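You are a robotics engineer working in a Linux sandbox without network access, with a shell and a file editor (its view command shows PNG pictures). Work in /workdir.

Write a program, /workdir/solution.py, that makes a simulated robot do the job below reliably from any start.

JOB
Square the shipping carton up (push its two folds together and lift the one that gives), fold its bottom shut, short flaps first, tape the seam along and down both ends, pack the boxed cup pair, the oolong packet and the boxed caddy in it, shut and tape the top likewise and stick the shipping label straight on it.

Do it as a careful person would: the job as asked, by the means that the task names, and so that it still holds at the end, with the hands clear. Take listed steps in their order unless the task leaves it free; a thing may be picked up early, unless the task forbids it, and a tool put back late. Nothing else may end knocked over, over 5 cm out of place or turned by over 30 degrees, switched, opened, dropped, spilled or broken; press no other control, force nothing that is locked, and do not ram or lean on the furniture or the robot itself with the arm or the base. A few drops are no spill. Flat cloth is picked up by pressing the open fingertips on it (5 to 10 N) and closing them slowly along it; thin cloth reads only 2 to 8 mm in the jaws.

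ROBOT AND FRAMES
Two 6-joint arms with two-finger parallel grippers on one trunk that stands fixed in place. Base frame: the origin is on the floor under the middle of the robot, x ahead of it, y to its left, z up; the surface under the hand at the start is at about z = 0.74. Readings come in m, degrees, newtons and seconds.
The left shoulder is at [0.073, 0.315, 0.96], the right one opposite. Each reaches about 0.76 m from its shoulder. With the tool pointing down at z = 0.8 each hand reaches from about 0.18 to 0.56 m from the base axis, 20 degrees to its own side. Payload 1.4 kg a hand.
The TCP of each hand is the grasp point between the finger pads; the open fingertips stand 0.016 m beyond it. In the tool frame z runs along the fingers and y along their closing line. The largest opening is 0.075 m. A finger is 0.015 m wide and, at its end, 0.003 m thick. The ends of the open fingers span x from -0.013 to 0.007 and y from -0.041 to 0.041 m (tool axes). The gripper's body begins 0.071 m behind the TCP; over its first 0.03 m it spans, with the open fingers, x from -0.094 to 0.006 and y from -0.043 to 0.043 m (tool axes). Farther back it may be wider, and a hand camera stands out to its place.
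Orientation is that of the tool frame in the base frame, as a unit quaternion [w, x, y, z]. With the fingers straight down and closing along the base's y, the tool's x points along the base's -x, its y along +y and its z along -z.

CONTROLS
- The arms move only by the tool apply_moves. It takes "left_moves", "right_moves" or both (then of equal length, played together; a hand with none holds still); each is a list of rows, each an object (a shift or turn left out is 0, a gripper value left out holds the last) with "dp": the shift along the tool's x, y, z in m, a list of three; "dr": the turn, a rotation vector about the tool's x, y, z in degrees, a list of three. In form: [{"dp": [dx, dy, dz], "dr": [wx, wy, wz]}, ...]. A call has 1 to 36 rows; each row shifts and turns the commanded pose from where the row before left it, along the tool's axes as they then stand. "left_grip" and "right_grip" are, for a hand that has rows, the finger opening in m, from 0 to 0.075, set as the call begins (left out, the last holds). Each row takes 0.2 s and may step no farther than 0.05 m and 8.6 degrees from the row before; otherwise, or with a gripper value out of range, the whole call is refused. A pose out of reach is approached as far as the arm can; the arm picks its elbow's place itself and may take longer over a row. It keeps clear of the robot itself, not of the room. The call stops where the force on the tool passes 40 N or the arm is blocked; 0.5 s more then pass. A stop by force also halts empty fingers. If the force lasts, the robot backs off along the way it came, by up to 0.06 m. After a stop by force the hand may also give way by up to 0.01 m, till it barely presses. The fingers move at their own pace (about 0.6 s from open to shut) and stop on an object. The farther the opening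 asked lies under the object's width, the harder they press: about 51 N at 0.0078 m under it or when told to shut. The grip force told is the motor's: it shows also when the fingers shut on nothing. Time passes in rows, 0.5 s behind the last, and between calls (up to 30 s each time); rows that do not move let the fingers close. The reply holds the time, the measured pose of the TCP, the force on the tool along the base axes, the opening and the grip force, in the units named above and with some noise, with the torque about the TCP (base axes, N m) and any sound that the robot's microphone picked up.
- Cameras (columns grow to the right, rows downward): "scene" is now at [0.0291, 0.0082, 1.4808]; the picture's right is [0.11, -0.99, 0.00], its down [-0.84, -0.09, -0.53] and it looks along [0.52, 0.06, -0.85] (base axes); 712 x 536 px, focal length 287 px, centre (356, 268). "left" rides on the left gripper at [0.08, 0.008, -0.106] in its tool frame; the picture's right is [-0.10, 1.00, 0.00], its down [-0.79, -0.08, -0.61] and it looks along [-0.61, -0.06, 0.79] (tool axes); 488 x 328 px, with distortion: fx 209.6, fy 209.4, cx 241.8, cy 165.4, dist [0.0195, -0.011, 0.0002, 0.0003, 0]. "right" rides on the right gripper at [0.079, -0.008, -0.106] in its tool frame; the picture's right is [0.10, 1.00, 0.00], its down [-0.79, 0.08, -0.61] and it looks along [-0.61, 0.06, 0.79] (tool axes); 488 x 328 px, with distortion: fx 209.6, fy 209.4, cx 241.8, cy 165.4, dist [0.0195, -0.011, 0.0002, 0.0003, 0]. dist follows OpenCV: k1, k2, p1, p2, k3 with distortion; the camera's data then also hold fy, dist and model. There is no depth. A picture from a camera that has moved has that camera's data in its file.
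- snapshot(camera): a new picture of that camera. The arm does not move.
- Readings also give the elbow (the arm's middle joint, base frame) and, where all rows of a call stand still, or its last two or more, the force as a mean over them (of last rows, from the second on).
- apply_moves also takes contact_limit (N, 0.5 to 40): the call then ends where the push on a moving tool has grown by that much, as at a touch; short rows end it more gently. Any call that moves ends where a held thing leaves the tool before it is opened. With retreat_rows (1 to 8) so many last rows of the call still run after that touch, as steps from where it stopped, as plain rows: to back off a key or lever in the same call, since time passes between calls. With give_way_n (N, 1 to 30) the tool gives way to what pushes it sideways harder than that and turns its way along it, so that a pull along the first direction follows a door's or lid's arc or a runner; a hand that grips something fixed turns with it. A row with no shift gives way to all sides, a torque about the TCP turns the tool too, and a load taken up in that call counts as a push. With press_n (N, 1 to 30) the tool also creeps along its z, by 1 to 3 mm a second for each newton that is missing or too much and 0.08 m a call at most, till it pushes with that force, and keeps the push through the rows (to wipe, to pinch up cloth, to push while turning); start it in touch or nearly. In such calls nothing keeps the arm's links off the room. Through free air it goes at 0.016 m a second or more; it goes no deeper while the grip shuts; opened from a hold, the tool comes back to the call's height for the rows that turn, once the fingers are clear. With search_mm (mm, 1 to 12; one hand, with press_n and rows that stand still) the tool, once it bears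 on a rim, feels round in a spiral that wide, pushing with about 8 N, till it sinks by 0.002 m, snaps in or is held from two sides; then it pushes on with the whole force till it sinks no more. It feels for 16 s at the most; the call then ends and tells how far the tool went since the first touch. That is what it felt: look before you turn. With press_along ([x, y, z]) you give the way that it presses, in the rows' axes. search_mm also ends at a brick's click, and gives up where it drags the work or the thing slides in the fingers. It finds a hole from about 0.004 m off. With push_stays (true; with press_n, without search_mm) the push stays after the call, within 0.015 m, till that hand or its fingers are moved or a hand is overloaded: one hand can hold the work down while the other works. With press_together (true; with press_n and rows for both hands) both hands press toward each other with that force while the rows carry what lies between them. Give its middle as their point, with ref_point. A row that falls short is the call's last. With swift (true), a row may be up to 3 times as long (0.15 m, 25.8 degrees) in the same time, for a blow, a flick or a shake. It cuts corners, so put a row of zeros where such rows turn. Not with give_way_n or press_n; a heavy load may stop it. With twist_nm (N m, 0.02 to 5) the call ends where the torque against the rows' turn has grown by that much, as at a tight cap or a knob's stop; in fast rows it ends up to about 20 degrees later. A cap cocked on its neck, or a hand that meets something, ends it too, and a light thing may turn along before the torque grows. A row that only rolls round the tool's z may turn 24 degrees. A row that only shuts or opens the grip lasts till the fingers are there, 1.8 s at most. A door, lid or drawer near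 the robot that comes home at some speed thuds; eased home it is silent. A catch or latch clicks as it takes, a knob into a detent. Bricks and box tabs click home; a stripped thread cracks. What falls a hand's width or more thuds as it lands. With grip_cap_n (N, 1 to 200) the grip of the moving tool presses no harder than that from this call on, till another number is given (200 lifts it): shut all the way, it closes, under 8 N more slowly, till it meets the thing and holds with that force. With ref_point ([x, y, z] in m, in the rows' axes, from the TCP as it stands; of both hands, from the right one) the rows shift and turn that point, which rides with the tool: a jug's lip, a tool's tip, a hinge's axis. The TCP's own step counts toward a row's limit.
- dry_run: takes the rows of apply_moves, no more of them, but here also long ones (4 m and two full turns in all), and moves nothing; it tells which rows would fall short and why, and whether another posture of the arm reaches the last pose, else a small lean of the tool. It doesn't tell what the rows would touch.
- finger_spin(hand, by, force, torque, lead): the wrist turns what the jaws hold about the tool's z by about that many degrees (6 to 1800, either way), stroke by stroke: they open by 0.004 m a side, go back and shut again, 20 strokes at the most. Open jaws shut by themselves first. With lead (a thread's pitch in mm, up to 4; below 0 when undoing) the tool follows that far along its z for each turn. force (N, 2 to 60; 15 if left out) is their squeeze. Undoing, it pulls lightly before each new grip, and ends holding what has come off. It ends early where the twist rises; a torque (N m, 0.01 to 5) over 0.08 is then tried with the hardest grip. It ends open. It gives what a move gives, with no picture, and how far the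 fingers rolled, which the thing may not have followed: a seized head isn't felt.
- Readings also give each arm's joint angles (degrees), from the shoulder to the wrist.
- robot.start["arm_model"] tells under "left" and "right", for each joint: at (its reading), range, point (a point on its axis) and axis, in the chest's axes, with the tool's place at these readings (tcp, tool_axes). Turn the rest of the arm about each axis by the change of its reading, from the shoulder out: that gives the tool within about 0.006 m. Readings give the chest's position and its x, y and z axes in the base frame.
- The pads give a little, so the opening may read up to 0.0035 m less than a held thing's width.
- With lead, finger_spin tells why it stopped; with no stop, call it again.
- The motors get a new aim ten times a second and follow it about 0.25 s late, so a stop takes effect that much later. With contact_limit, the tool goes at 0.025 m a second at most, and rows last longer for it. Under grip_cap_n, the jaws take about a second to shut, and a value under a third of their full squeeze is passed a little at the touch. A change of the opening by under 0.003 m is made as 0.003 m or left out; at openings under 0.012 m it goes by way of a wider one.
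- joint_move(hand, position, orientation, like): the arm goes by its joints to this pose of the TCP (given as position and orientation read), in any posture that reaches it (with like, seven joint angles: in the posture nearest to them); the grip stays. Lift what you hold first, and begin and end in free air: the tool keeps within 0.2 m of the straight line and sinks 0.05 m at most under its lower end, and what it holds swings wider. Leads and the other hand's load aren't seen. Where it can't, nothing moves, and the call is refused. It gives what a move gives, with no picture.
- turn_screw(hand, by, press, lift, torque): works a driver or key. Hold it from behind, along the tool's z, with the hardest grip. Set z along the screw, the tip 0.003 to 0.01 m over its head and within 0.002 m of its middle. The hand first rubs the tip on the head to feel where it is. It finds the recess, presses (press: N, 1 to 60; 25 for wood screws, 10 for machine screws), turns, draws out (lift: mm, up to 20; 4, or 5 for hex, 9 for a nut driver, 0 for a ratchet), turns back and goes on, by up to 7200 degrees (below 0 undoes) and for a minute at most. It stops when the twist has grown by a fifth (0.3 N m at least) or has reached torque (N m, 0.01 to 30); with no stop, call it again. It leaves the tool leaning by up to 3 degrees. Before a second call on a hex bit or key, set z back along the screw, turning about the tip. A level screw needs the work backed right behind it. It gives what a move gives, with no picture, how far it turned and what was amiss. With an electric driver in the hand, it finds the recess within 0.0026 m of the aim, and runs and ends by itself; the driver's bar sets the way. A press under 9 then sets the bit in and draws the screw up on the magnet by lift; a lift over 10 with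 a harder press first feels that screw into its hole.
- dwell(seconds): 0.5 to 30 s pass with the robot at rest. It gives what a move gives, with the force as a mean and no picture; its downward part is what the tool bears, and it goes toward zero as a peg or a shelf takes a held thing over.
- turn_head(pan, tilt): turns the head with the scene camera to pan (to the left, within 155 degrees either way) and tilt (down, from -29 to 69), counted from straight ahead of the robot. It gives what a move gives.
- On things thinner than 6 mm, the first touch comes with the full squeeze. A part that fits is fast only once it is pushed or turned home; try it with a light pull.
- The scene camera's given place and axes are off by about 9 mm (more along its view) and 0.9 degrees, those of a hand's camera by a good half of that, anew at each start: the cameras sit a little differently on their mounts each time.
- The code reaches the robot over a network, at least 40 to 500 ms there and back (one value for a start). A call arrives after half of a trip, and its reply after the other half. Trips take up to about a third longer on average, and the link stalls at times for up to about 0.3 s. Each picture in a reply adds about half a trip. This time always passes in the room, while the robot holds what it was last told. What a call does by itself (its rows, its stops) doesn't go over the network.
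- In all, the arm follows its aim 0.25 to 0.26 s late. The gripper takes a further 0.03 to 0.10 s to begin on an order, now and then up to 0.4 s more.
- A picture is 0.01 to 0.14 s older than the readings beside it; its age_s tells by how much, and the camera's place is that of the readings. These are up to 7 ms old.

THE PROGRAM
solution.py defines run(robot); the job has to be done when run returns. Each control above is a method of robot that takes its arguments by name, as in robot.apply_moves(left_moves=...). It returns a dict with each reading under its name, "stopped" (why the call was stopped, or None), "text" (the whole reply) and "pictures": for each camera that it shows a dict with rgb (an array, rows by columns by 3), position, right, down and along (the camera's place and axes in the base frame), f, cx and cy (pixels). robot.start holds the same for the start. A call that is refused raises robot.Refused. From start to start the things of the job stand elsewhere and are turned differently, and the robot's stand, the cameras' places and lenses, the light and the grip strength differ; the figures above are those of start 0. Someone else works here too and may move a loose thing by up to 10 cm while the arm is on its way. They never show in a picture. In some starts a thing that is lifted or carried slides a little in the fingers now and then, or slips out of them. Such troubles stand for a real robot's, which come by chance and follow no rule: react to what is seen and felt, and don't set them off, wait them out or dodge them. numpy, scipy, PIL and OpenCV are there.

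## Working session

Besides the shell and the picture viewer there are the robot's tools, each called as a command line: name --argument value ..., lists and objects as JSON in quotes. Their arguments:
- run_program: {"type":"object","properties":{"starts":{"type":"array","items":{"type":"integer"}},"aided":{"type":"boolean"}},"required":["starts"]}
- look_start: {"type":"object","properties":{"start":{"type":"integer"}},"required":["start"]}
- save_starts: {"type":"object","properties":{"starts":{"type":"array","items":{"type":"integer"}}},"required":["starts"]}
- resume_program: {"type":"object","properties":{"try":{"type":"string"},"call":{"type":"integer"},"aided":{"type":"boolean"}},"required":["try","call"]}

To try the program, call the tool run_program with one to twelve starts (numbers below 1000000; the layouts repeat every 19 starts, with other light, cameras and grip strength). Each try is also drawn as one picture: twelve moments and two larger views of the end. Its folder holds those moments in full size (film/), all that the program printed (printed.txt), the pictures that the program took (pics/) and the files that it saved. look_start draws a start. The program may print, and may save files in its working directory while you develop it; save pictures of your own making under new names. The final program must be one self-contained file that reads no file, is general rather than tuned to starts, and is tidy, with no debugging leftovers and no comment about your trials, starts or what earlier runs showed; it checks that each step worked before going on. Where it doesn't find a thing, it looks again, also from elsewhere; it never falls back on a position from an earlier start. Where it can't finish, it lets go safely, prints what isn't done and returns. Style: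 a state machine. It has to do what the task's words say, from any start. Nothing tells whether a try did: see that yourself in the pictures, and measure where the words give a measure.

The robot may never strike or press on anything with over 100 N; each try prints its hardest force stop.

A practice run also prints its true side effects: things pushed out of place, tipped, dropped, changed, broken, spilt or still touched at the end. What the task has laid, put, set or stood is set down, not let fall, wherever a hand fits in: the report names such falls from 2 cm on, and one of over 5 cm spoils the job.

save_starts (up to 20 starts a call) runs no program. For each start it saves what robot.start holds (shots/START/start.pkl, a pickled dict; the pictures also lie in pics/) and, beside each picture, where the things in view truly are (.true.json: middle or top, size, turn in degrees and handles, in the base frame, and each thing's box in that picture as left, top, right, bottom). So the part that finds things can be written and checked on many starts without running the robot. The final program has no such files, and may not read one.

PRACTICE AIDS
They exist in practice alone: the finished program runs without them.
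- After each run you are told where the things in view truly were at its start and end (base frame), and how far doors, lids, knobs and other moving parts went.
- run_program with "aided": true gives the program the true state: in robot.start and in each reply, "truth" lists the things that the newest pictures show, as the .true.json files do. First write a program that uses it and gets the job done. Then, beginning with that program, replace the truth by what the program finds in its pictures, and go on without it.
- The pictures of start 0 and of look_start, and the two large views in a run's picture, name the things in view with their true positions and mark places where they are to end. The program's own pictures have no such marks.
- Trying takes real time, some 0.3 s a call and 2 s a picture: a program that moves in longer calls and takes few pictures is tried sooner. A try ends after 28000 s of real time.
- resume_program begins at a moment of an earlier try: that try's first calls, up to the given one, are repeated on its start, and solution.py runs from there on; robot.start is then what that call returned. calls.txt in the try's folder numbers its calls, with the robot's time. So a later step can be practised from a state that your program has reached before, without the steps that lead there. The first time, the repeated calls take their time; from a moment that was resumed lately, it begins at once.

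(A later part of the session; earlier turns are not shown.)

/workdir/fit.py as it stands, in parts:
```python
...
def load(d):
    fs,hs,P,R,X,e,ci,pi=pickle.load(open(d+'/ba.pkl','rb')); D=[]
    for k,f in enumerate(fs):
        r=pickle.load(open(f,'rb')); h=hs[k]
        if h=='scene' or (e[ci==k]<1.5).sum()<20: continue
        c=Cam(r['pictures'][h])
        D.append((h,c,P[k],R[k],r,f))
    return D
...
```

```bash
cd /workdir; cat src/p9*
```

```text
# ---------------------------------------------------------------- the job

# The roller's way for taping: place along the seam, height, lean of the gun, push along the seam and downward, step.
TAIL = -.044
TAPE_ON = ((-.1145, TAIL, 0, 0, 0, .006), (-.1145, TAIL, 0, 5, 0, .006), (-.1145, -.018, 0, 4.5, 0, .006),
           (-.1145, .003, 0, 2.5, 0, .005), (-.11, .016, 0, 1, 0, .005), (-.09, .022, 0, 0, 0, .005),
           (-.088, .0175, 0, 0, 7, .006), (-.05, .0175, 2, 0, 8, .008), (-.015, .0175, 5, 0, 8, .008))
TAPE_OFF = ((.02, .0175, 18, 0, 7, .008), (.05, .0175, 30, 0, 7, .008), (.08, .0175, 42, 0, 7, .008),
            (.105, .0175, 48, 0, 3, .005), (.12, .014, 50, 0, 1, .005), (.128, -.002, 52, 0, 0, .005),
            (.1145, -.008, 54, -4, 0, .006), (.1145, -.028, 54, -4.5, 0, .006), (.1145, TAIL, 54, -4.5, 0, .006))


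class Job(Worker):
    """The state machine.  Each state is a method that returns the next state, or raises Setback to be tried again."""

    TRIES = 4
    STEPS = {'survey': 'finding the things', 'square': 'squaring the carton', 'fold_bottom': 'folding the bottom',
             'tape_bottom': 'taping the bottom', 'pack': 'packing', 'fold_top': 'folding the top',
             'tape_top': 'taping the top', 'label': 'labelling', 'tidy': 'putting the tape gun back'}

    def __init__(self, robot):
        super().__init__(robot)
        self.state, self.setbacks = 'survey', collections.Counter()
        self.gun_home = None
        self.packed = {}

    def run(self):
        while self.state != 'done':
            try:
                self.put_back()
                self.state = getattr(self, self.state)()
            except Exception as trouble:
                print(f'{self.STEPS[self.state]}: {trouble}')
                self.setbacks[self.state] += getattr(trouble, 'weight', 1)
                self.back_off(trouble)
                if self.setbacks[self.state] >= self.TRIES:
                    return self.give_up()
        print('the carton is packed, taped and labelled')

    def attempt(self, step, *arguments, **options):
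        with contextlib.suppress(Setback, self.arms.robot.Refused):
            step(*arguments, **options)

    def back_off(self, trouble):
        """Stop pushing and draw the hands back a little."""
        for h, arm in self.arms.arm.items():
            if h in self.held and arm.load is None:
                self.lose(h)
            place, R = arm.aim
            self.attempt(self.arms.move, h, push=np.zeros(3), rows=2)
            self.attempt(self.arms.move, h, (place - .02 * R[:, 2] + .04 * UPWARD, R))
        if not isinstance(trouble, Mishap):
            self.lost.add('carton')

    def put_back(self):
        """Set down what the hands still hold, where it was taken."""
        for h, (thing, _) in list(self.held.items()):
            self.attempt(self.park, OTHER[h])
            self.put(h, thing.pose)

    def give_up(self):
        self.attempt(self.put_back)
        for h, (thing, _) in list(self.held.items()):
            now = self.in_hand(h)
            pose, _ = self.setting(h, frame(*now.pose[0][:2], now.yaw, thing.pose[0][2]))
            self.attempt(self.arms.move, h, pose, contact_limit=12)
            self.let_go(h, now.pose)
            self.attempt(self.arms.move, h, grip=.075, rows=3)
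        if self.bench:
            if self.state != 'tidy':
                self.attempt(self.tidy)
            self.attempt(self.park)
        print('not done:', ', '.join(list(self.STEPS.values())[list(self.STEPS).index(self.state):]))

    def survey(self):
        self.bench = Bench(self.eyes, *self.eyes.calibrate())
        self.plan = Planner(self.eyes, self.bench)
        self.gun_home = self.bench.things['tape gun'].pose
        return 'square'

    # ---- squaring

    def lower_wall(self, site):
        return on(site, frame(0, Carton.V * cos(self.carton.shape[0]), 0, TABLE))

    def squaring(self, site):
        wall = self.lower_wall(site)
        yield {'left': stop_pose(wall, .02, .008), 'right': nudging(wall, 2, .012)}
        yield {'left': stop_pose(wall), 'right': fork(wall, 90)}
        yield {'left': stop_pose(wall, .012, .029)}
        yield {'right': fork(wall, 140)}
        yield from (self.spindle(wall, MIDDLE[0] - TABLE, SPIN[0], out) for out in (0, .025))
        yield placed(wall, vec(*itertools.product((-.12, 0, .12), (.1, .2), (.08,), (0,))))

    def square(self):
        self.look_round()
        if self.carton.shape[0] < 86:
            if self.carton.flat:
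                self.prepare(self.squaring, (0, 8, -8, 16))
                self.raise_walls(self.pop_open(), 60)
            else:
                self.raise_walls(self.take_fold(), self.carton.shape[0])
            if not self.see('carton', self.watch(self.carton.pose[0]), 2):
                self.find('carton')
        if not 86 - 2 * self.setbacks['square'] <= self.carton.shape[0] < 102:
            raise Setback('the carton is not square')
        return 'fold_bottom'

    def squeeze(self, wall, angle, right, force, **how):
        """Bring the right hand to a pose, while both hands push the folds toward each other."""
        push = force * wall[1] @ unit((0, Carton.U + Carton.V * cos(angle), -Carton.V * sin(angle)))
        self.arms.go({'left': stop_pose(wall), 'right': right}, rows=3,
                     push={'left': (*-push[:2] * max(0, 1 - 3 / force), -8), 'right': push}, **how)

    def meet_folds(self, higher):
        """Set the left fingertips on the table at the flat carton, and push it against them with the right ones.

        The carton only gives if it is pushed at the height of its creases, and it rocks if the right fold is pushed down.
        Gives the frame of the lower long wall as each hand has felt it.
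        """
        arms = self.arms

        def beside(lift):
            wall = self.lower_wall(self.site)
            return {'left': stop_pose(wall, lift, .004), 'right': nudging(wall, 2, .012, lift + higher)}

        def felt(hand, pose):
            return shifted(wall, arms[hand].pose[0] - pose[0])

        self.approach('carton', lambda: beside(.025), dict.fromkeys(HANDS, 0))
        wall = self.lower_wall(self.site)
        arms.go(beside(0), step=.006)
        arms.move('left', rows=3, push=-7 * UPWARD)
        gap, off = (arms['left'].pose[0] - stop_pose(wall)[0]) @ wall[1][:, 1], np.zeros(3)
        for attempt in range(4):
            if attempt:
                arms.move('right', shifted(nudging(wall, 2, .012, higher), -off))
            arms.move('right', shifted(nudging(wall, 2, .002, higher), -off), step=.0025)
            error = arms['right'].pose[0] - nudging(wall, 2, .002, higher)[0]
            off += error
            if abs(error[2]) < .001:
                break
        pose = shifted(nudging(wall, 2, -gap - .001, higher), -off)
        arms.move('right', pose, step=.002)
        arms.go({'left': arms['left'].aim, 'right': pose}, rows=4, push={'left': wall[1] @ (0, -3, -7), 'right': wall[1] @ (0, 6, .5)})
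        return {'left': felt('left', stop_pose(wall)), 'right': felt('right', nudging(wall, 2))}

    def pop_open(self):
        """Squeeze the flat carton's folds and lift the right one.  Gives the frame of the wall that stays on the table."""
        felt = self.meet_folds((.002, .0005, .0035)[round(self.setbacks['square']) % 3])
        if np.linalg.norm(felt['left'][0] - felt['right'][0]) > .016:
            raise Setback('the fingertips have missed the folds')

        def lift(*stages):
            for angle, force in stages:
                self.squeeze(felt['left'], angle, nudging(felt['right'], angle), force)

        lift((8, 10))
        flat = self.span()
        lift((8, 14), (9, 17), (14, 14), (22, 12), (32, 10))
        if not .006 < flat - self.span() < .026:
            lift((20, 6), (8, 4), (2, 2))
            raise Setback('the carton has not opened')
        lift((45, 6), (60, 4))
        return felt['left']

    def take_fold(self):
        """Take a half open carton by its folds.  Gives the frame of the wall that lies on the table."""
        def beside(back):
            wall, angle = self.lower_wall(self.site), self.carton.shape[0]
            return {'left': stop_pose(wall, back / 2, .004), 'right': fork(wall, angle, back)}

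        self.approach('carton', lambda: beside(.04), {'left': 0, 'right': .035})
        self.arms.go(beside(0), step=.007)
        return self.lower_wall(self.site)

    def raise_walls(self, wall, start):
        """With the upper fold between the right fingers, bend the walls beyond square and ease them back."""
        arms = self.arms
        for angle, force in ((45, 6), (60, 4), (75, 3), (90, 3), (110, 2)):
            if angle > start:
                self.squeeze(wall, angle, fork(wall, angle), force, grip={'right': .035})
        arms.go({'left': stop_pose(wall, .012, .029), 'right': fork(wall, 118)}, push={'left': np.zeros(3), 'right': -5 * UPWARD})
        arms.move('left', on(wall, tips((0, .215, .137), Ry(-18) @ Rx(-25) @ DOWN)), step=.025)
        arms.move('right', *[fork(wall, a) for a in np.linspace(118, 136, 5)], push=-3 * UPWARD)
        arms.wait(1.5 if start < 75 else .5)
        arms.move('right', *[fork(wall, a) for a in np.linspace(130, 88, 6)], push=np.zeros(3))
        arms.move('right', fork(wall, 88, .05))
        self.expect(carton_pose(frame(*wall[0][:2], heading(wall[1][:, 0])), 0), [88] + [0] * 8)

    # ---- folding

    def folding(self, site):
        turns = 3 if self.carton.taped else 1
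        deck, (first, second) = self.deck(site, turns), HANDS if turns == 1 else HANDS[::-1]
        for poses in ({first: blade(first, -.022, .14, .058, 10, .075, 0), second: blade(second, -.018, .14, .058, 15, 0, 0)},
                      {first: blade(first, -.022, .1, 0, 15, .075), second: blade(second, .034, .1, 0)},
                      {first: blade(first, -.022, .1, 0, 66, .024)}, {first: near_flap(first, 5)},
                      {first: near_flap(first, 91), second: far_flap(second, -15, .13)}, {second: far_flap(second, 86)}):
            yield {h: on(deck, pose) for h, pose in poses.items()}
        yield placed(deck, FOOTPRINT + (0, 0, Carton.FLAP, .01))

    def fold_bottom(self):
        if self.turns == 0:
            if self.carton.shape[0] < 78:
                return 'square'
            self.roll(self.folding, (0, 8, -8))
        self.fold_flaps(*HANDS)
        return 'tape_bottom'

    def fold_top(self):
        self.fold_flaps(*HANDS[::-1])
        return 'tape_top'

    def bend_flaps(self, left, right, far, near):
        end = self.turns // 2
        self.bench.things['carton'] = self.carton.folded(end, left, right, *((near, far) if end else (far, near)))

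    def fold_flaps(self, first, second):
        """Fold both short flaps in, then the near long flap, then the far one."""
        arms = self.arms
        self.prepare(self.folding, (0, 8, -8))

        def blades(y, z, roll=10, back=0.):
            return {first: on(self.deck(), blade(first, -.022, y, z, roll, .075, back)),
                    second: on(self.deck(), blade(second, -.018, y, z, 15, 0, back))}

        self.approach('carton', lambda: blades(.135, .058), {first: .075, second: 0})
        deck = self.deck()
        inward = {h: deck[1] @ v for h, v in mirrored(0, -2, -1).items()}
        for way in (((.1, .058), (.08, .055)), ((.07, .051), (.055, .037))):
            arms.go(*[blades(*place) for place in way], step=.01, push=inward)
            if max(np.linalg.norm((arms[h].pose[0] - arms[h].aim[0])[:2]) for h in HANDS) > .022:
                arms.go(blades(.135, .06), push=dict.fromkeys(HANDS, np.zeros(3)))
                raise Setback('the short flaps have jammed')
        arms.go(blades(.052, .012), blades(.1, 0, 15, .04), step=.01, push=dict.fromkeys(HANDS, -8 * UPWARD))

        # The second hand changes to the far side of its flap, to make room for the near long flap.
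        for places, push in ((((-.018, .06, .035, 0), (.008, .075, .055, 0), (.034, .07, .052, 0)), 0),
                             (((.034, .055, .03, 0), (.034, .1, 0, .04)), -8)):
            arms.move(second, *[on(deck, blade(second, x, y, z, back=back)) for x, y, z, back in places], push=push * UPWARD)

        # The first hand rolls, so that its upper finger leans the near long flap over its short flap, and leaves.
        for roll, width in ((30, .067), (45, .05), (58, .034), (66, .024)):
            arms.move(first, on(deck, blade(first, -.022, .1, 0, roll, width)), rows=3, grip=width)
        arms.wait(4)
        arms.go({first: on(deck, blade(first, -.027, .1, .003, 35, .07)), second: arms[second].aim}, rows=3, grip={first: .07},
                push={first: np.zeros(3), second: -12 * UPWARD})
        arms.move(first, *[on(deck, blade(first, -.027, y, z, 30, .07)) for y, z in ((.12, .02), (.165, .045))])
        self.bend_flaps(95, 95, 0, 27)

        arms.travel({first: on(deck, near_flap(first, 0))}, self.bench.room(), {first: 0})
        arms.settle(first)
        self.push_flap(first, -1, lambda bend: on(deck, near_flap(first, bend)), 25, 76)
        away = [shifted(arms[second].aim, deck[1] @ (x, SIDE[second] * y, z)) for x, y, z in ((.005, .01, .03), (.01, .07, .07))]
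        arms.move(second, *away, push=np.zeros(3))
        arms.move(first, on(deck, near_flap(first, 91)), step=.01, push=-12 * UPWARD)
        self.bend_flaps(90, 90, 0, 90)

        self.see('carton', self.views(second))
        deck = self.deck()
        arms.move(second, *[on(deck, far_flap(second, -15, y)) for y in (.13, .06)], step=.02)
        arms.settle(second)
        self.push_flap(second, 1, lambda bend: on(deck, far_flap(second, bend)), 0, 86)
        arms.wait(8)
        arms.go(*[{first: on(deck, near_flap(first, bend)), second: on(deck, far_flap(second, bend))} for bend in (70, 45, 30)],
                push=dict.fromkeys(HANDS, np.zeros(3)))
        arms.go({h: shifted(arms[h].aim, deck[1] @ v) for h, v in mirrored(0, .08, .03).items()}, step=.025)
        self.bend_flaps(88, 88, 52, 52)
        if not self.see('carton', self.watch(deck[0])):
            raise Setback('the flaps are not folded in')

    def push_flap(self, hand, side, pose_at, bend, end):
        """Push the near (-1) or far (1) long flap in, no harder than needed, while the other hand holds the carton."""
        arms, other, axes = self.arms, OTHER[hand], self.deck()[1]
        arms.move(hand, pose_at(bend), step=.008)
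        anchor, force, aim, bends = arms[other].pose[0], 6, bend, np.arange(-10, 100, 2.)
        arc = vec(*[pose_at(b)[0] for b in bends])
        for _ in range(14):
            aim = max(aim, min(bend + 14, end + 6))
            push = force * vec(-side * cos(bend + 8), 0, -sin(bend + 8))
            arms.go({hand: pose_at(aim), other: arms[other].aim}, step=.006, rows=2,
                    push={hand: axes @ push, other: axes @ (-1.1 * push[0], 0, -14)})
            place = arms[hand].pose[0] - (arms[other].pose[0] - anchor) * (.5, .5, 0)
            bend = bends[np.linalg.norm(((place - arc) @ axes)[:, ::2], axis=1).argmin()]
            if bend >= end:
                return
            force = np.clip(force + np.clip((aim - bend - 3) / 4, -1.5, 2), 4, 15)

    # ---- taping

    def taping(self, site):
        deck, gun, arm = self.deck(site), self.bench.things['tape gun'], self.arms['right']

        def with_gun():
            for left, places in ((holding_down(0), ((.1145, TAIL, 54), (.128, -.002, 52), (.105, .0175, 48), (.16, .05, 20))),
                                 (bridging(0), ((-.15, 0, 3), (-.132, TAIL, 0), (-.015, .0175, 5)))):
                for place in places:
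                    F = on(deck, roller(*place))
                    yield from (Gun(F), {'left': on(deck, left), 'right': on(F, TAPING_GRIP)}, placed(F, GUN_DOTS))
            yield {'left': on(deck, bridging(.075))}

        yield with_gun(), self.bench.room('carton', 'tape gun', *GOODS)
        carton = self.carton_room(site)
        for lift in (0, .055):
            yield carton.gap(np.vstack(arm.ball_groups(arm.ik(raised(on(gun.pose, TAPING_GRIP), lift))[0], .05))) / .02

    def tape_bottom(self):
        self.tape_seam()
        return 'pack'

    def tape_top(self):
        self.tape_seam()
        return 'label'

    def tape_seam(self):
        """Tape up the right end, along the seam and down the left end, while the left hand holds the flaps shut."""
        arms, drift = self.arms, np.zeros(3)
        self.gun_rest = None
        self.prepare(self.taping, (55, 60, 50, 65, 45))
        self.take('right', 'tape gun', TAPING_GRIP)

        def gun_at(*place):
            return on(on(self.deck(), shifted(roller(*place), -drift)), self.held['right'][1])

        def run(way):
            """Wherever the roller does not press, its aim is moved against the way that it has drifted."""
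            for y, z, lean, along, down, step in way:
                free = vec(1, not along, not down)
                drift[:] *= free
                if not arms.move('right', gun_at(y, z, lean), step=step, rows=3, push=deck[1] @ (0, along, -down)):
                    raise Setback('the tape gun was stopped')
                off = on(inverse(deck), self.in_hand('right').pose)[0] - (0, y, z)
                drift[:] = np.clip(drift + .6 * free * off, -.012, .012)

        self.travel({'right': gun_at(-.15, 0, 3)})
        self.approach('carton', lambda: {'left': on(self.deck(), bridging(.075))}, {'left': .07})
        for z, width, force in ((.032, .07, 3), (.018, .05, 9), (.006, .035, 15)):
            arms.move('left', on(self.deck(), bridging(z)), step=.007, grip=width, push=-force * UPWARD)
        self.bend_flaps(90, 90, 90, 90)
        self.see('carton', self.views('right'))
        self.check_hold('right', 'left')
        if apart(self.held['right'][1], self.taken['right'], .012, 6) > 1 + self.setbacks[self.state] / 2:
            raise Mishap('the tape gun has slid in the fingers')
        arms['right'].point, deck = inverse(self.held['right'][1])[0], self.deck()
        arms.move('right', gun_at(-.132, TAIL, 0))
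        arms.settle('right')
        run(TAPE_ON)
        arms.move('left', shifted(arms['left'].aim, deck[1] @ (0, .02, .025)), push=np.zeros(3))
        arms.move('left', (arms['left'].aim[0] + deck[1] @ (.05, 0, 0), on(deck, holding_down(0))[1]), on(deck, holding_down(.03)),
                  step=.025, grip=0)
        arms.settle('left')
        arms.move('left', on(deck, holding_down(.006)), step=.008)
        arms.move('left', rows=3, push=-13 * UPWARD)
        run(TAPE_OFF)
        for lean in (45, 37, 30, 24):
            arms.heard.clear()
            arms.move('right', gun_at(*TAPE_OFF[-1][:2], lean), turn=3, push=deck[1] @ (0, -3, 0))
            if 'snap' in arms.heard:
                break
        arms.move('right', gun_at(.15, -.04, lean), gun_at(.16, .05, 20), step=.01, push=np.zeros(3))
        arms.move('left', on(deck, holding_down(.05)), push=np.zeros(3))
        self.park('left')
        self.put('right', self.held['right'][0].pose)
        self.check_tape()

    def check_tape(self):
        """Look for tape along the seam and on both ends, if need be from a second side."""
        views = []
        for elevation, azimuth in ((35, 100), (22, 70)):
            views += self.watch(self.deck()[0], elevation, azimuth)
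            if not self.see('carton', views):
                raise Setback('the flaps are not shut')
            deck = self.deck()
            marks = {'the seam': tape_marks(views, raised(deck, LID), np.arange(-.09, .1, .01))}
            for h, s in SIDE.items():
                marks[f'the {h} end'] = tape_marks(views, on(deck, (vec(0, s * END, 0), Rx(-90 * s))), s * np.arange(.004, .03, .003))
            bare = [name for name, rows in marks.items() if rows.sum() < .8 * len(rows)]
            if not bare and min(map(len, marks.values())) > 3:
                break
        if bare:
            raise Setback('tape is missing on ' + ' and '.join(bare))
        self.carton.taped += 1

    # ---- packing

    def slot(self, name, site):
        """The pose of the hand that sets a good down in the carton."""
        y, z, azimuth, tilt, aside = PACKING[name]
        return on(site, (vec(0, y + aside, TABLE + 2 * Carton.BOARD + z + GOODS[name][1][2] + .005), pointing(azimuth, tilt)))

    def over_slot(self, name, pose):
        """That pose lifted till the good is above the flaps, and tilted if the arm needs it."""
        lifted = raised(pose, 2 * Carton.WALL + Carton.FLAP + .01 - PACKING[name][1])
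        return self.arms['left'].nearest(lambda tilt, _: on(lifted, (np.zeros(3), Ry(tilt))), (2, 0), need=4)

    def packing(self, site):
        carton = self.carton.at(carton_pose(site, 3))
        yield from ({'left': raised(self.slot(name, site), .12)} for name in GOODS)
        for name in GOODS:
            yield carton
            yield {'left': raised(self.slot(name, site), .005)}
        yield from ({'left': self.over_slot(name, self.slot(name, site))} for name in GOODS)
        name = list(GOODS)[len(self.packed)]
        yield max(.3, self.plan.packing_grip(name, self.bench.room('carton', *GOODS) + carton.boxes())[1])

    def pack(self):
        yaws = (-10, 0, -20, -30)
        while self.turns < 3:
            self.roll(*((lambda site: self.gripping(site, 2), (0, 10, -10)) if self.turns == 1 else (self.packing, yaws)))
        for name in list(GOODS)[len(self.packed):]:
            if name in self.lost and self.fallen_in(name):
                continue
            for _ in range(3):
                self.prepare(self.packing, yaws)
                grip, ease = self.plan.packing_grip(name)
                if ease >= .3:
                    break
                self.move_aside(name, self.plan.judge(self.packing(self.site), self.bench.room('carton', *GOODS))[1])
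            else:
                raise Setback(f'there is no room to take the {name}')
            self.pack_good(name, grip)
        return 'fold_top'

    def pack_good(self, name, grip):
        arms = self.arms
        self.take('left', name, grip)

        def place():
            return on(self.slot(name, self.site), inverse(grip))

        def tool(lift):
            return raised(on(place(), self.held['left'][1]), lift)

        top = self.over_slot(name, tool(0))
        self.travel({'left': top})
        self.check_hold('left')
        self.see('carton', self.views('left'))
        arms.move('left', tool(.035))
        arms.settle('left')
        pose = tool(.005)
        arms.move('left', pose, step=.005)
        self.let_go('left', place())
        arms.move('left', grip=min(.075, arms['left'].width + .012), rows=3)
        arms.move('left', raised(pose, .1), top)
        if not self.inside(name, self.eyes.look('left')):
            self.lost.add(name)
            raise Mishap(f'the {name} is not in its place')

    def fallen_in(self, name):
        """Look for a lost good inside the carton.  True if it lies well enough there."""
        self.park()
        self.see('carton', self.views())
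        self.travel({'left': self.over_slot(name, self.slot(name, self.site))}, {'left': .075})
        view, slot = self.eyes.look('left'), self.slot(name, self.site)
        floor = TABLE + 2 * Carton.BOARD
        for level in [floor] + [np.vstack(below.solids())[:, 2].max() for below in self.packed.values()]:
            good = find_good(name, view, [self.carton.near_side(view)], level)
            if good is None or (abs(on(inverse(self.site), good.pose)[0][:2]) > (Carton.V, Carton.U)).any():
                continue
            if all(Room(other.boxes()).gap(placed(good.pose, good.dots() * (.8, .8, .6, 0))) > 0 for other in self.packed.values()):
                self.bench.things[name] = good
                self.lost.discard(name)
                misplaced = min(apart(on(good.pose, grip), slot, .014, 12) for grip in packing_grips(name, good))
                if misplaced < 1 or name == list(GOODS)[-1] and level == floor:
                    self.packed[name], self.bench.things[name] = good, None
                break
        return name in self.packed

    def inside(self, name, view):
        """Whether a view shows a good in its place in the carton; it then counts as packed."""
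        good = self.bench.things[name]
        coloured, visible = overlap(good, view, [self.carton.near_side(view)])
        if coloured > .45 and visible > .1:
            self.packed[name], self.bench.things[name] = good, None
        return name in self.packed

    # ---- the label

    def labelling(self, site):
        deck = self.deck(site)
        yield {'right': on(deck, laying(35, z=.03))}
        yield {'right': on(deck, laying(4, -.06, .03)), 'left': on(deck, rubbing(.03, .04))}
        yield {'left': on(deck, rubbing(-.04, 0))}
        yield Room(Gun(self.gun_home).boxes()).gap(placed(site, FOOTPRINT + (0, 0, .78, 0))) / .03

    def label(self):
        self.prepare(self.labelling, (5, -3, 13, 21))
        self.stick_label(self.peel_label())
        label = Thing('label', 'white', on(self.deck(), frame(LABEL_X, 0, 90, LID)), [LABEL])
        views = self.watch(self.deck()[0], 50)
        self.see('carton', views)
        label = fit(label, views, label.on_table(15, 8))
        if label.match < .5 or abs(wrap(label.yaw - self.carton.yaw, 90)) > 5:
            print('not done: the label is not seen to lie straight on the carton')
        return 'tidy'

    def peel_label(self):
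        """Pinch the label's free end and draw it off the feeder."""
        arms, label = self.arms, label_on(self.bench.things['label feeder'])

        def pinch(x, z):
            return on(label.pose, tips((x - .052, 0, z), pinching(0, 25)))

        self.travel({'right': pinch(-.025, .008)}, {'right': .024})
        arms.settle('right')
        arms.move('right', pinch(.014, 0), step=.005)
        arms.settle('right')
        arms.move('right', grip=0, rows=5, grip_cap_n=15)
        for x, z, step in ((.004, .015, .004), (-.02, .04, .006), (-.08, .07, .01)):
            arms.move('right', pinch(x, z), step=step)
        if overlap(label.at(shifted(label.pose, .02 * label.pose[1][:, 0])), self.eyes.look())[0] > .45:
            raise Setback('the label has stayed on the feeder')
        return placed(on(inverse(pinch(.014, 0)), label.pose), label.dots()) + (0, 0, 0, .02)

    def stick_label(self, load):
        """Lay the label down from its free end, hold it with the left hand while the right lets go, and press it on."""
        arms = self.arms
        arms['right'].load = load
        self.travel({'right': on(self.deck(), laying(35, z=.03))})
        self.see('carton', self.views('right'))
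        deck, arms['right'].load = self.deck(), None
        arms.move('right', on(deck, laying(35, z=.03)))
        arms.settle('right')
        arms.move('right', *[on(deck, laying(angle)) for angle in (35, 28, 20, 12, 4)], step=.005)
        self.travel({'left': on(deck, rubbing(.03, .035))}, {'left': .03})
        arms.settle('left')
        arms.move('left', on(deck, rubbing(.03, .002)), step=.008)
        arms.move('left', on(deck, rubbing(.03, 0)), rows=3, push=-6 * UPWARD)
        arms.move('right', on(deck, laying(4, z=.005)), rows=3, grip=.014)
        arms.move('right', on(deck, laying(4, -.02, .004)), step=.004)
        arms.move('right', on(deck, laying(4, -.06, .03)))
        for y in (.01, -.015, -.04):
            arms.move('left', raised(arms['left'].aim, .012), on(deck, rubbing(y, .012)), push=np.zeros(3))
            arms.move('left', on(deck, rubbing(y, 0)), rows=4, hold=2, push=-6 * UPWARD)
        arms.move('left', on(deck, rubbing(0, .06)), push=np.zeros(3))

    def tidy(self):
        self.look_round()
        if apart(self.bench.things['tape gun'].pose, self.gun_home, .015, 8) > 1:
            self.move_gun(self.gun_home)
        self.park()
        return 'done'


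def run(robot):
    Job(robot).run()
```

```bash
cd /workdir; cat src/x_dev.py | head -140; cat dev.sh an.sh lg.sh ck.py; ls runs/ | tail -3; ls runs/078* | head -40
```

```text
# ======== development harness
import pickle, io, base64, zlib, traceback, sys, os, time as _time
np.set_printoptions(precision=3, suppress=True, linewidth=200)
G_ = globals()
class Pk(pickle.Pickler):
    def persistent_id(s, o):
        if isinstance(o, type) and G_.get(o.__name__) is o and o.__module__ == Job.__module__: return o.__name__
        if isinstance(o, Spy): return 'SPY'
class Up(pickle.Unpickler):
    def persistent_load(s, n): return G_.get(n)
def dumps(o): f = io.BytesIO(); Pk(f, 4).dump(o); return zlib.compress(f.getvalue())
def loads(b): return Up(io.BytesIO(zlib.decompress(b))).load()
def log(*a): print('%d t%.0f' % (SPY.n, SPY.time), *a, file=LOG, flush=True)
def mm(v): return '[' + ' '.join('%.0f' % (x * 1000) for x in v) + ']'
def ii(v): return '[' + ' '.join('%.0f' % x for x in v) + ']'
def where():
    return '/'.join('%s:%d' % (f.name, f.lineno) if k == 0 else f.name for k, f in enumerate([f for f in traceback.extract_stack()[::-1] if f.lineno < DEV_LINE and f.filename == where.__code__.co_filename and f.name not in
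        ('go', 'move', 'play', 'stay', 'send', 'run', 'travel', 'park', 'settle', '<module>')][:2]))
DEV_LINE = Pk.persistent_id.__code__.co_firstlineno - 8
class Spy:
    def __init__(s, robot, n):
        s.r, s.n, s.time, s.truth, s.start, s.Refused, s.gauge, s.last = robot, n, robot.start['time'], {}, robot.start, robot.Refused, BASE, robot.start
    def __getattr__(s, name):
        def call(**k):
            s.n += 1; r = getattr(s.r, name)(**k); s.time = r.get('time', s.time)
            if name != 'snapshot': s.last = r
            for t in r.get('truth') or []: s.truth[t['name']] = t
            for l in r['text'].split('\n'):
                if l.strip() and not l.startswith(('time', 'left_', 'right_', 'chest', 'head pan', 'left joints allow', 'right joints allow', 'pictures', 'taken', 'stops so')): log('  >>', where(), l)
            return r
        return call
def true_point(p): return SPY.gauge[0] + SPY.gauge[1] @ vec(*p)
CN = ['shipping carton' + n for n in (' left wall', ' right wall', ' back wall', '')] + ['shipping carton %s %s flap' % (a, b) for b in ('bottom', 'top') for a in ('left', 'right', 'back', 'front')]
def pairs(t, T):
    """my points and the true ones"""
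    if t.name == 'carton': return [(on(t.pose, F)[0], T[n]['centre']) for (F, _), n in zip(t.panels()[:4], CN) if n in T]
    if t.name == 'tape gun':
        g = T.get('red tape gun')
        return [(on(t.pose, (vec(-.1415, .0505, 0), EYE))[0], g['centre']), (on(t.pose, (vec(-.235, .0335, 0), EYE))[0], g['handles'][0])] if g else []
    return [(t.pose[0], T[t.name]['centre'])] if t.name in T else []
def compare(t):
    T = SPY.truth; P = pairs(t, T); o = '%s at %s %.0f' % (t.name, mm(t.pose[0]), t.yaw); g = heading(SPY.gauge[1][:, 0])
    if t.name == 'carton': o += ' ' + ii(t.shape)
    if not P: return o
    o += ' | err ' + (' '.join(mm(a - true_point(b)) for a, b in P) if t.name == 'tape gun' else mm(np.mean([a - true_point(b) for a, b in P], 0)))
    if t.name == 'carton':
        ax = [T[n]['axis'] for n in CN[6:8] + CN[10:] if n in T]
        if ax: o += ' yaw %.1f' % wrap(t.yaw + 90 - heading(ax[0]) - g, 180)
        th = [T[n]['now'] if k < 2 else 180 - T[n]['now'] for k, n in enumerate(CN[:3]) if n in T]
        o += ' true [%s %s]' % ('%.0f' % th[0] if th else '?', ' '.join('%.0f' % T[n]['now'] if n in T else '?' for n in CN[4:]))
        if CN[3] in T: o += ' tilt %s' % T[CN[3]]['tilt']
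    else:
        x = T['red tape gun' if t.name == 'tape gun' else t.name]; o += ' yaw %.0f tilt %s' % (wrap(t.yaw - x['yaw'] - g, 90), x['tilt'])
    return o
_look, _fit, _send = Eyes.look, fit, Arms.send
def look_(s, name='scene'):
    v = _look(s, name); v.call = SPY.n; return v
Eyes.look = look_
def light(v):
    w = copy.copy(v); w.rgb = None; w.tints = {}; w.hidden = np.packbits(v.hidden); return w
def keep(tag, *o):
    open('fit_%04d_%s.z' % (SPY.n, tag), 'wb').write(dumps((o, dict(SPY.truth), SPY.gauge)))
def fit(thing, views, spread, others=(), reach=.02):
    out = _fit(thing, views, spread, others, reach)
    if sys._getframe(1).f_locals.get('self') is JOB or sys._getframe(1).f_code.co_name == 'fit_held':
        keep(thing.name.split()[-1], thing, [light(v) for v in views], spread, others, reach); SPY.fit = 'm%.2f n%d' % (out.match, out.seen)
        if thing.name == 'label': log('label', SPY.fit, mm(on(inverse(JOB.deck()), out.pose)[0]), '%.1f' % wrap(out.yaw - JOB.carton.yaw, 90), SPY.truth.get('shipping label'))
    return out
def send_(s, rows, options):
    ok = _send(s, rows, options)
    if VERBOSE:
        log('    ', where(), ' '.join('%s%s e%s %s F%s w%.0f' % (h[0], mm(s[h].pose[0]), mm(s[h].pose[0] - s[h].aim[0]), ii(rotvec(s[h].pose[1] @ s[h].aim[1].T)), ii(SPY.last[h + '_ft_force']), s[h].width * 1000)
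            for h in rows if len(rows[h]) == 0 or np.abs(rows[h][0][0] - rows[h][-1][0]).max() > 1e-6 or s[h].push.any()))
    w = where()
    if any(x in w for x in PEEK):
        SPY.truth.clear(); SPY.snapshot(camera='scene'); log('      peek', w, compare(JOB.carton), *[compare(JOB.in_hand(h)) for h in JOB.held])
    return ok
Arms.send = send_
_share, _overlap = tape_marks, overlap
def tape_marks(views, F, rows):
    r = _share(views, F, rows); log('tape', ''.join('.#'[int(x)] for x in r)); open('fit_%04d_tape.z' % SPY.n, 'wb').write(dumps(((JOB.carton, [light(v) for v in views], JOB.deck(), 0, 0), dict(SPY.truth), SPY.gauge))); return r
def overlap(thing, view, others=()):
    r = _overlap(thing, view, others)
    if sys._getframe(1).f_locals.get('self') is JOB: log('overlap', thing.name, '%.2f %.2f' % r)
    return r
class Stop(Exception): pass
class Dev(Job):
    def views(s, *h): SPY.truth.clear(); return super().views(*h)
    def see(s, name, views, *a, **k):
        before = s.bench.things[name].pose[0]; ok = super().see(name, views, *a, **k); t = s.bench.things[name]
        if name == 'carton' or len(views) > 1 or not ok or np.linalg.norm(t.pose[0] - before) > .004: log('see' if ok else 'MISS', where(), SPY.fit, 'moved', mm(t.pose[0] - before), compare(t))
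        return ok
    def find(s, name): super().find(name); log('found', compare(s.bench.things[name]))
    def check_hold(s, hand, *c):
        g = s.held[hand][1]; super().check_hold(hand, *c); d = on(inverse(g), s.held[hand][1]); log('hold', where(), SPY.fit, 'w%.0f' % (s.arms[hand].width * 1000), mm(d[0]), ii(rotvec(d[1])), compare(s.in_hand(hand)))
    def survey(s):
        t0 = _time.time(); n = super().survey(); P = [p for t in s.bench.things.values() if t.name != 'label feeder' for p in pairs(t, SPY.truth)]
        if P:
            a, b = (np.array(x) for x in zip(*P)); u, v = a - a.mean(0), b - b.mean(0); R = Rz(math.degrees(math.atan2((v[:, 0] * u[:, 1] - v[:, 1] * u[:, 0]).sum(), (u[:, :2] * v[:, :2]).sum())))
            SPY.gauge = (a.mean(0) - R @ b.mean(0)) * (1, 1, 0), R
        log('gauge', mm(true_point((.4, 0, 0)) - (.4, 0, 0)), '%.1f' % heading(SPY.gauge[1][:, 0]), 'offsets', *[np.round(s.arms[h].offset, 1) for h in HANDS])
        for t in s.bench.things.values(): log('  ', compare(t), 'm%.2f' % t.match)
        return n
    def look_round(s):
        if not s.held:
            s.park(); open('ck_%04d.z' % SPY.n, 'wb').write(dumps((s.__dict__, SPY.gauge))); log('CHECK', s.state, s.turns, where())
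            if STOP and eval(STOP, G_, {'s': s}): raise Stop
        super().look_round()
    def prepare(s, needs, yaws):
        super().prepare(needs, yaws); log('READY', needs.__name__, mm(s.site[0]), round(s.carton.yaw), 'ease %.1f' % s.plan.judge(needs(s.site), s.bench.room('carton', *GOODS))[0])
    def slide(s, site): log('slide to', mm(site[0]), round(heading(site[1][:, 0]))); super().slide(site)
    def carry(s, hand, name, grip, place): log('carry', name, 'to', mm(place[0]), round(heading(place[1][:, 0]))); super().carry(hand, name, grip, place)
    def back_off(s, trouble):
        if isinstance(trouble, Stop): raise trouble
        log('SETBACK', s.state, trouble if isinstance(trouble, Setback) else traceback.format_exc())
        if sum(s.setbacks.values()) > MAX_SETBACKS: raise Stop
        super().back_off(trouble)
def upgrade(J):
    for k, v in dict(taken={}, lost=set(), gun_rest=J.bench.things['tape gun'].pose).items(): J.__dict__.setdefault(k, v)
    for h in HANDS: J.arms[h].__dict__.setdefault('adrift', True)
VERBOSE, PEEK, STOP, MAX_SETBACKS, SAVED, FIRST = 1, (), None, 99, None, 0
def run(robot):
    global SPY, LOG, JOB
    SPY, LOG = Spy(robot, FIRST), open('log.txt', 'w')
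    if SAVED:
        JOB = Dev.__new__(Dev); JOB.__dict__, SPY.gauge = loads(base64.b64decode(SAVED)); JOB.setbacks.clear(); upgrade(JOB); G_.get('after_load', lambda s: 0)(JOB)
    else: JOB = Dev(SPY)
    try: JOB.run()
    except Stop: pass
    except Exception: log(traceback.format_exc()); print(traceback.format_exc()[-300:])
    log('END')
#!/bin/bash
# dev.sh "settings" [run call]
cd /workdir; ./build.sh src/x_dev.py; echo "$1" >> solution.py
if [ -n "$2" ]; then d=$(ls -d runs/$2* | head -1); f=$(printf "$d/ck_%04d.z" $3); echo "FIRST=$3; SAVED='$(base64 -w0 $f)'" >> solution.py; echo $d $3; fi
python3 -m py_compile solution.py
#!/bin/bash
# an.sh run : anomalies only
for d in $( [ -d runs/$1 ] && echo runs/$1 || ls -d runs/$1*); do echo "== $d"
grep -E ">>|SETBACK|MISS|found|Error" $d/log.txt | grep -vE "heard: (rip|snap|, )*$" | awk -v a=${2:-0} -v b=${3:-99999} '$1+0>=a && $1+0<=b' | sed 's/  */ /g; s/; the commanded pose is now the measured one//; s/ t[0-9]* / /; s/:[0-9]*\//\//; s/ (the readings are from after the stop)//' | cut -c1-170 | awk '{k=$0; sub(/^[0-9]+/,"",k); gsub(/[0-9-]+/,"",k); if (k!=p) print; p=k}' | head -${N:-14}
done
#!/bin/bash
# lg.sh run [from call] [to call] [v]
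for d in $( [ -d runs/$1 ] && echo runs/$1 || ls -d runs/$1*); do echo "== $d"
awk -v a=${2:-0} -v b=${3:-99999} '($1+0>=a && $1+0<=b) || $1 !~ /^[0-9]+$/' $d/log.txt | if [ -z "$4" ]; then grep -v '^[0-9]* t[0-9]*      [a-z_]*:[0-9]'; else cat; fi | sed 's/  */ /g; s/^\([0-9]*\) t[0-9]*/\1/' | cut -c1-220
done
exec(open('/workdir/load.py').read())
__name__='__main__'
exec(compile(open('/workdir/src/x_dev.py').read(),'x_dev','exec'))
def rundir(r): return sorted(glob.glob('/workdir/runs/'+r+'*'))[0]
def ck(r,n):
    J=Dev.__new__(Dev); J.__dict__,g=loads(open(rundir(r)+'/ck_%04d.z'%n,'rb').read()); return J
def fitfile(r,n,tag='carton'):
    d=rundir(r); (thing,views,spread,others,reach),T,g=loads(open(glob.glob(d+'/fit_%04d_%s.z'%(n,tag))[0],'rb').read())
    for v in views:
        v.rgb=picture(d,v.call,v.name); v.hidden=np.unpackbits(v.hidden)[:v.rgb.shape[0]*v.rgb.shape[1]].reshape(v.rgb.shape[:2])>0
    return thing,views,spread,others,reach,T,g
def picture(d,call,name):
    L=[l.split() for l in open(d+'/calls.txt')]; P=sorted(glob.glob(d+'/pics/*.png'),key=lambda f:int(os.path.basename(f).split('_')[0]))
    S=[int(l[0]) for l in L if l[3]=='snapshot']; f=P[len(P)-len(S)+S.index(call)]; assert name in f,(f,name)
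    return cv2.imread(f)[:,:,::-1].copy()
def explain(J,needs):
    room=J.bench.room('carton',*GOODS)
    for nd in needs:
        if isinstance(nd,dict):
            o=''
            for h,p in nd.items():
                q,m=J.arms[h].ik(p); B=np.vstack(J.arms[h].ball_groups(q,.03)); G=[room.gap(b[None]) for b in B]; o+=' %s joint %.0f room %.0f ball %d at %s body %.0f;'%(h,m,min(G)*1000,np.argmin(G),mm(B[np.argmin(G),:3]),BODY.gap(B[5:])*1000)
            print(o)
        elif isinstance(nd,np.ndarray): print(' balls',round(room.gap(nd)*1000))
        elif not isinstance(nd,Thing): print(' num %.2f'%nd)
def topmap(B,sc=2):
    im=np.dstack([np.where(B.inside>0,255,120)]*3).astype(np.uint8); im[B.free==0]=(0,0,160); im=cv2.resize(im,None,fx=sc,fy=sc,interpolation=0)
    for b in B.room().boxes[1:]:
        c=((corners(b)[:,:2]-MAP_CORNER)/CELL+.5)[:,::-1]*sc; cv2.polylines(im,[cv2.convexHull(c.astype(np.int32))],True,(0,150,0),1)
    return im[::-1,::-1][30*sc:-50*sc,50*sc:-60*sc].copy()
078_start32
078_start33
078_start34
runs/078_start19:
calls.txt
ck_0055.z
ck_0058.z
ck_0137.z
ck_0176.z
ck_0197.z
ck_0241.z
ck_0293.z
ck_0311.z
ck_0386.z
ck_0404.z
ck_0426.z
ck_0470.z
ck_0495.z
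ck_0519.z
ck_0544.z
ck_0568.z
ck_0594.z
ck_0610.z
ck_0658.z
ck_0676.z
ck_0750.z
ck_0768.z
ck_0804.z
film
film.png
fit_0057_caddy.z
fit_0057_carton.z
fit_0057_gun.z
fit_0057_packet.z
fit_0057_pair.z
fit_0060_caddy.z
fit_0060_carton.z
fit_0060_gun.z
fit_0060_packet.z
fit_0060_pair.z
fit_0063_gun.z
fit_0071_gun.z
fit_0074_gun.z
```

```bash
cd /workdir; python3 - <<'E'
import json,glob
f=sorted(glob.glob('shots/3/pics/*scene*.true.json')+glob.glob('shots/3/*scene*.true.json'))
print(f)
d=json.load(open(f[0]))
for t in (d if isinstance(d,list) else d.get('things',d)):
    print({k:v for k,v in t.items() if k in('name','centre','size','yaw','tilt','top')})
E
./lg.sh 078_start22 | grep -vE "^[0-9]+ (see|CHECK|tape|hold)" | tail -22; ./lg.sh 078_start33 | grep -vE "^[0-9]+ (see|CHECK|tape|hold)" | tail -22
```

```text
['shots/3/pics/000_scene.true.json']
{'name': 'shipping carton', 'centre': [0.331, 0.196, 0.742], 'size': [0.2, 0.096, 0.004], 'yaw': -63.0, 'tilt': 0}
{'name': 'boxed cup pair', 'centre': [0.276, 0.435, 0.759], 'size': [0.104, 0.054, 0.038], 'yaw': -117.0, 'tilt': 0}
{'name': 'shipping carton inside', 'top': [0.294, 0.177, 0.813], 'size': [0.188, 0.128], 'yaw': -63.0}
{'name': 'oolong packet', 'centre': [0.476, 0.343, 0.757], 'size': [0.088, 0.05, 0.034], 'yaw': 88.0, 'tilt': 0}
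{'name': 'boxed caddy', 'centre': [0.454, 0.524, 0.76], 'size': [0.054, 0.054, 0.04], 'yaw': -99.0, 'tilt': 0}
{'name': 'shipping carton back bottom flap', 'centre': [0.319, 0.033, 0.751]}
{'name': 'infuser basket', 'centre': [0.285, 0.7, 0.758], 'size': [0.057, 0.057, 0.037], 'yaw': 90.0, 'tilt': 0}
{'name': 'millstone lid', 'centre': [0.295, 0.61, 0.752], 'size': [0.058, 0.058, 0.024], 'yaw': 90.0, 'tilt': 0}
{'name': 'shipping carton back wall', 'centre': [0.394, 0.071, 0.751]}
{'name': 'shipping carton front bottom flap', 'centre': [0.256, 0.158, 0.742]}
{'name': 'crank handle', 'centre': [0.285, 0.779, 0.77], 'size': [0.015, 0.015, 0.053], 'yaw': 90.0, 'tilt': 0}
{'name': 'shipping carton left bottom flap', 'centre': [0.246, 0.187, 0.748]}
{'name': 'shipping carton left wall', 'centre': [0.318, 0.223, 0.748]}
{'name': 'millstone bowl', 'centre': [0.425, 0.624, 0.771], 'size': [0.083, 0.06, 0.062], 'yaw': -30.0, 'tilt': 0}
{'name': 'red tape gun', 'centre': [0.379, -0.154, 0.769], 'size': [0.307, 0.125, 0.058], 'yaw': -2.0, 'tilt': 0}
{'name': 'shipping carton back top flap', 'centre': [0.469, 0.108, 0.751]}
52 gauge [0 2 0] 0.1 offsets [-0.4 0.2 0.3 0.4 -0.6 -2.7] [ 0. 0.6 -0.2 -4.1 -0.2 2.3]
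52 boxed cup pair at [275 438 759] 64 | err [-1 -0 0] yaw 1 tilt 0 m0.88
52 oolong packet at [476 346 757] 87 | err [-0 1 0] yaw -1 tilt 0 m0.98
52 boxed caddy at [454 527 760] 78 | err [1 1 0] yaw -3 tilt 0 m0.98
52 carton at [362 135 746] 27 [2 0 0 0 0 0 0 0 0] | err [-0 -0 -0] yaw -0.2 true [2 0 -0 0 0 0 -0 0 0] tilt 0 m0.98
52 label feeder at [580 -196 815] -3 | err [-36 4 38] yaw 1 tilt 0 m0.66
58 carry tape gun to [427 -368 769] -43
79 carry boxed cup pair to [280 480 759] 90
100 carry oolong packet to [260 360 757] 90
103 MISS approach:1672/take m0.07 n97 moved [0 0 0] oolong packet at [476 345 757] 87 | err [-36 68 0] yaw -1 tilt 0
103 SETBACK square the oolong packet is not where it was
111 found oolong packet at [512 276 757] 88 | err [0 -1 0] yaw -0 tilt 0
114 SETBACK square there is no room to take the oolong packet
122 found carton at [362 135 746] 27 [2 0 0 0 0 0 0 0 0] | err [-0 -1 -0] true [2 0 ? ? ? 0 ? ? ?] tilt 0
125 SETBACK square there is no room to take the oolong packet
133 found carton at [362 135 746] 27 [2 0 0 0 0 0 0 0 0] | err [-0 -1 -0] true [2 0 ? ? ? 0 ? ? ?] tilt 0
136 SETBACK square there is no room to take the oolong packet
144 found carton at [362 135 746] 27 [2 0 0 0 0 0 0 0 0] | err [-0 -1 -0] true [2 0 ? ? ? 0 ? ? ?] tilt 0
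147 SETBACK square there is no room to take the oolong packet
155 found carton at [362 135 746] 27 [2 0 0 0 0 0 0 0 0] | err [-0 -1 -0] true [2 0 ? ? ? 0 ? ? ?] tilt 0
155 carry tape gun to [519 -207 769] -2
178 END
525 found carton at [372 145 790] -10 [90 90 89 87 84 0 2 1 0] | err [-2 -3 0] yaw -0.0 true [90 ? ? ? ? 1 ? 1 ?] tilt 90
525 READY packing [372 145 0] -10 ease 0.3
525 carry boxed caddy to [360 520 760] -150
531 >> take:1715/carry stopped in row 1 (left hand): the arm was blocked (hand on something outside); the commanded pose is now the measured one
531 SETBACK pack the hand was stopped over the boxed caddy
540 found carton at [372 145 790] -10 [90 90 89 87 84 0 2 1 0] | err [-2 -3 0] yaw 0.1 true [90 ? ? ? ? 1 ? 1 ?] tilt 90
540 READY packing [372 145 0] -10 ease 0.3
540 carry boxed caddy to [360 520 760] -150
543 SETBACK pack a pose is out of the left arm's reach
550 found carton at [372 145 790] -10 [90 90 89 87 84 0 2 1 0] | err [-2 -3 0] yaw 0.0 true [90 ? ? ? ? 1 ? 1 ?] tilt 90
550 READY packing [372 145 0] -10 ease 0.3
550 carry boxed caddy to [360 520 760] -150
553 MISS approach:1672/take m0.23 n102 moved [0 0 0] boxed caddy at [593 409 760] 23 | err [2 2 0] yaw 3 tilt 0
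553 SETBACK pack the boxed caddy is not where it was
564 found boxed caddy at [593 410 760] 26 | err [2 2 0] yaw 5 tilt 0
564 READY packing [372 145 0] -10 ease 0.3
564 carry boxed caddy to [360 520 760] -150
570 >> take:1715/carry stopped in row 7 (left hand): the force on the tool passed its limit at 40 N (the readings are from after the stop); the commanded pose is now the measured one
570 SETBACK pack the hand was stopped over the boxed caddy
580 found carton at [372 145 790] -10 [90 90 89 87 84 0 2 1 0] | err [-2 -3 0] yaw 0.1 true [90 ? ? ? ? 1 ? 1 ?] tilt 90
580 carry tape gun to [506 -237 769] 0
603 END
```

```bash
cd /workdir; ./lg.sh 078_start33 470 532 v | tail -32 | cut -c1-200; ls runs/078_start33/ck*; python3 - <<'E'
import json,glob
for s in (3,14):
    d=json.load(open('shots/%d/pics/000_scene.true.json'%s))
    print([t['name'] for t in d])
E
```

```text
506 attempt:1995/back_off 
507 attempt:1995/back_off l[520 436 894] e[-1 1 1] [0 -0 -0] F[-5 -3 -1] w75
508 attempt:1995/back_off 
509 attempt:1995/back_off r[189 -404 1036] e[-1 -1 -3] [0 1 -0] F[-2 1 -2] w0
510 fallen_in:2405/pack l[211 408 977] e[-1 0 2] [0 -1 0] F[2 1 2] w75 r[190 -404 981] e[-4 1 1] [-1 -0 0] F[2 -0 1] w0
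511 see fallen_in:2406/pack m0.93 n165 moved [0 -0 0] carton at [372 145 790] -10 [90 90 89 87 84 0 2 1 0] | err [-2 -3 0] yaw -0.0 true [90 ? ? ? ? 1 ? 1 ?] tilt 90
512 fallen_in:2407/pack l[357 84 967] e[-4 1 -3] [0 1 -0] F[-3 1 -1] w75
514 prepare:1877/pack l[211 408 977] e[-1 0 2] [1 -1 0] F[2 0 1] w75
514 CHECK pack 3 prepare:1877/pack
515 look_round:1662/prepare 
516 see look_round:1665/prepare m0.93 n163 moved [0 0 0] carton at [372 145 790] -10 [90 90 89 87 84 0 3 1 0] | err [-2 -3 0] yaw 0.0 true [90 ? ? ? ? 1 ? 1 ?] tilt 90
517 found boxed caddy at [595 409 760] 26 | err [1 3 0] yaw 7 tilt 0
517 READY packing [372 145 0] -10 ease 0.3
517 SETBACK pack there is no free way for the arm
518 attempt:1995/back_off 
519 attempt:1995/back_off l[208 406 1031] e[-1 1 -4] [-0 1 0] F[-1 -1 -2] w75
520 attempt:1995/back_off 
521 attempt:1995/back_off r[190 -403 1038] e[-1 0 -2] [0 1 0] F[-0 -1 -1] w0
522 prepare:1877/pack l[209 408 977] e[-3 0 2] [0 -0 0] F[2 0 2] w75 r[191 -404 981] e[-3 1 1] [-1 -0 -0] F[2 -1 2] w0
522 CHECK pack 3 prepare:1877/pack
523 look_round:1662/prepare 
525 found carton at [372 145 790] -10 [90 90 89 87 84 0 2 1 0] | err [-2 -3 0] yaw -0.0 true [90 ? ? ? ? 1 ? 1 ?] tilt 90
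525 READY packing [372 145 0] -10 ease 0.3
525 carry boxed caddy to [360 520 760] -150
526 approach:1670/take l[595 410 836] e[0 1 -1] [1 -0 0] F[-4 -1 0] w75
528 see approach:1672/take m0.63 n84 moved [4 -1 0] boxed caddy at [599 408 760] 23 | err [5 2 0] yaw 4 tilt 0
529 approach:1675/take 
530 approach:1676/take 
531 >> take:1715/carry stopped in row 1 (left hand): the arm was blocked (hand on something outside); the commanded pose is now the measured one
531 take:1715/carry l[608 381 829] e[0 0 0] [0 0 0] F[-12 -8 2] w74
531 SETBACK pack the hand was stopped over the boxed caddy
532 attempt:1995/back_off 
runs/078_start33/ck_0053.z
runs/078_start33/ck_0056.z
runs/078_start33/ck_0135.z
runs/078_start33/ck_0150.z
runs/078_start33/ck_0188.z
runs/078_start33/ck_0203.z
runs/078_start33/ck_0225.z
runs/078_start33/ck_0277.z
runs/078_start33/ck_0296.z
runs/078_start33/ck_0371.z
runs/078_start33/ck_0389.z
runs/078_start33/ck_0411.z
runs/078_start33/ck_0435.z
runs/078_start33/ck_0460.z
runs/078_start33/ck_0475.z
runs/078_start33/ck_0500.z
runs/078_start33/ck_0514.z
runs/078_start33/ck_0522.z
runs/078_start33/ck_0537.z
runs/078_start33/ck_0547.z
runs/078_start33/ck_0561.z
runs/078_start33/ck_0577.zTraceback (most recent call last):
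  File "<stdin>", line 4, in <module>
TypeError: string indices must be integers, not 'str'
```

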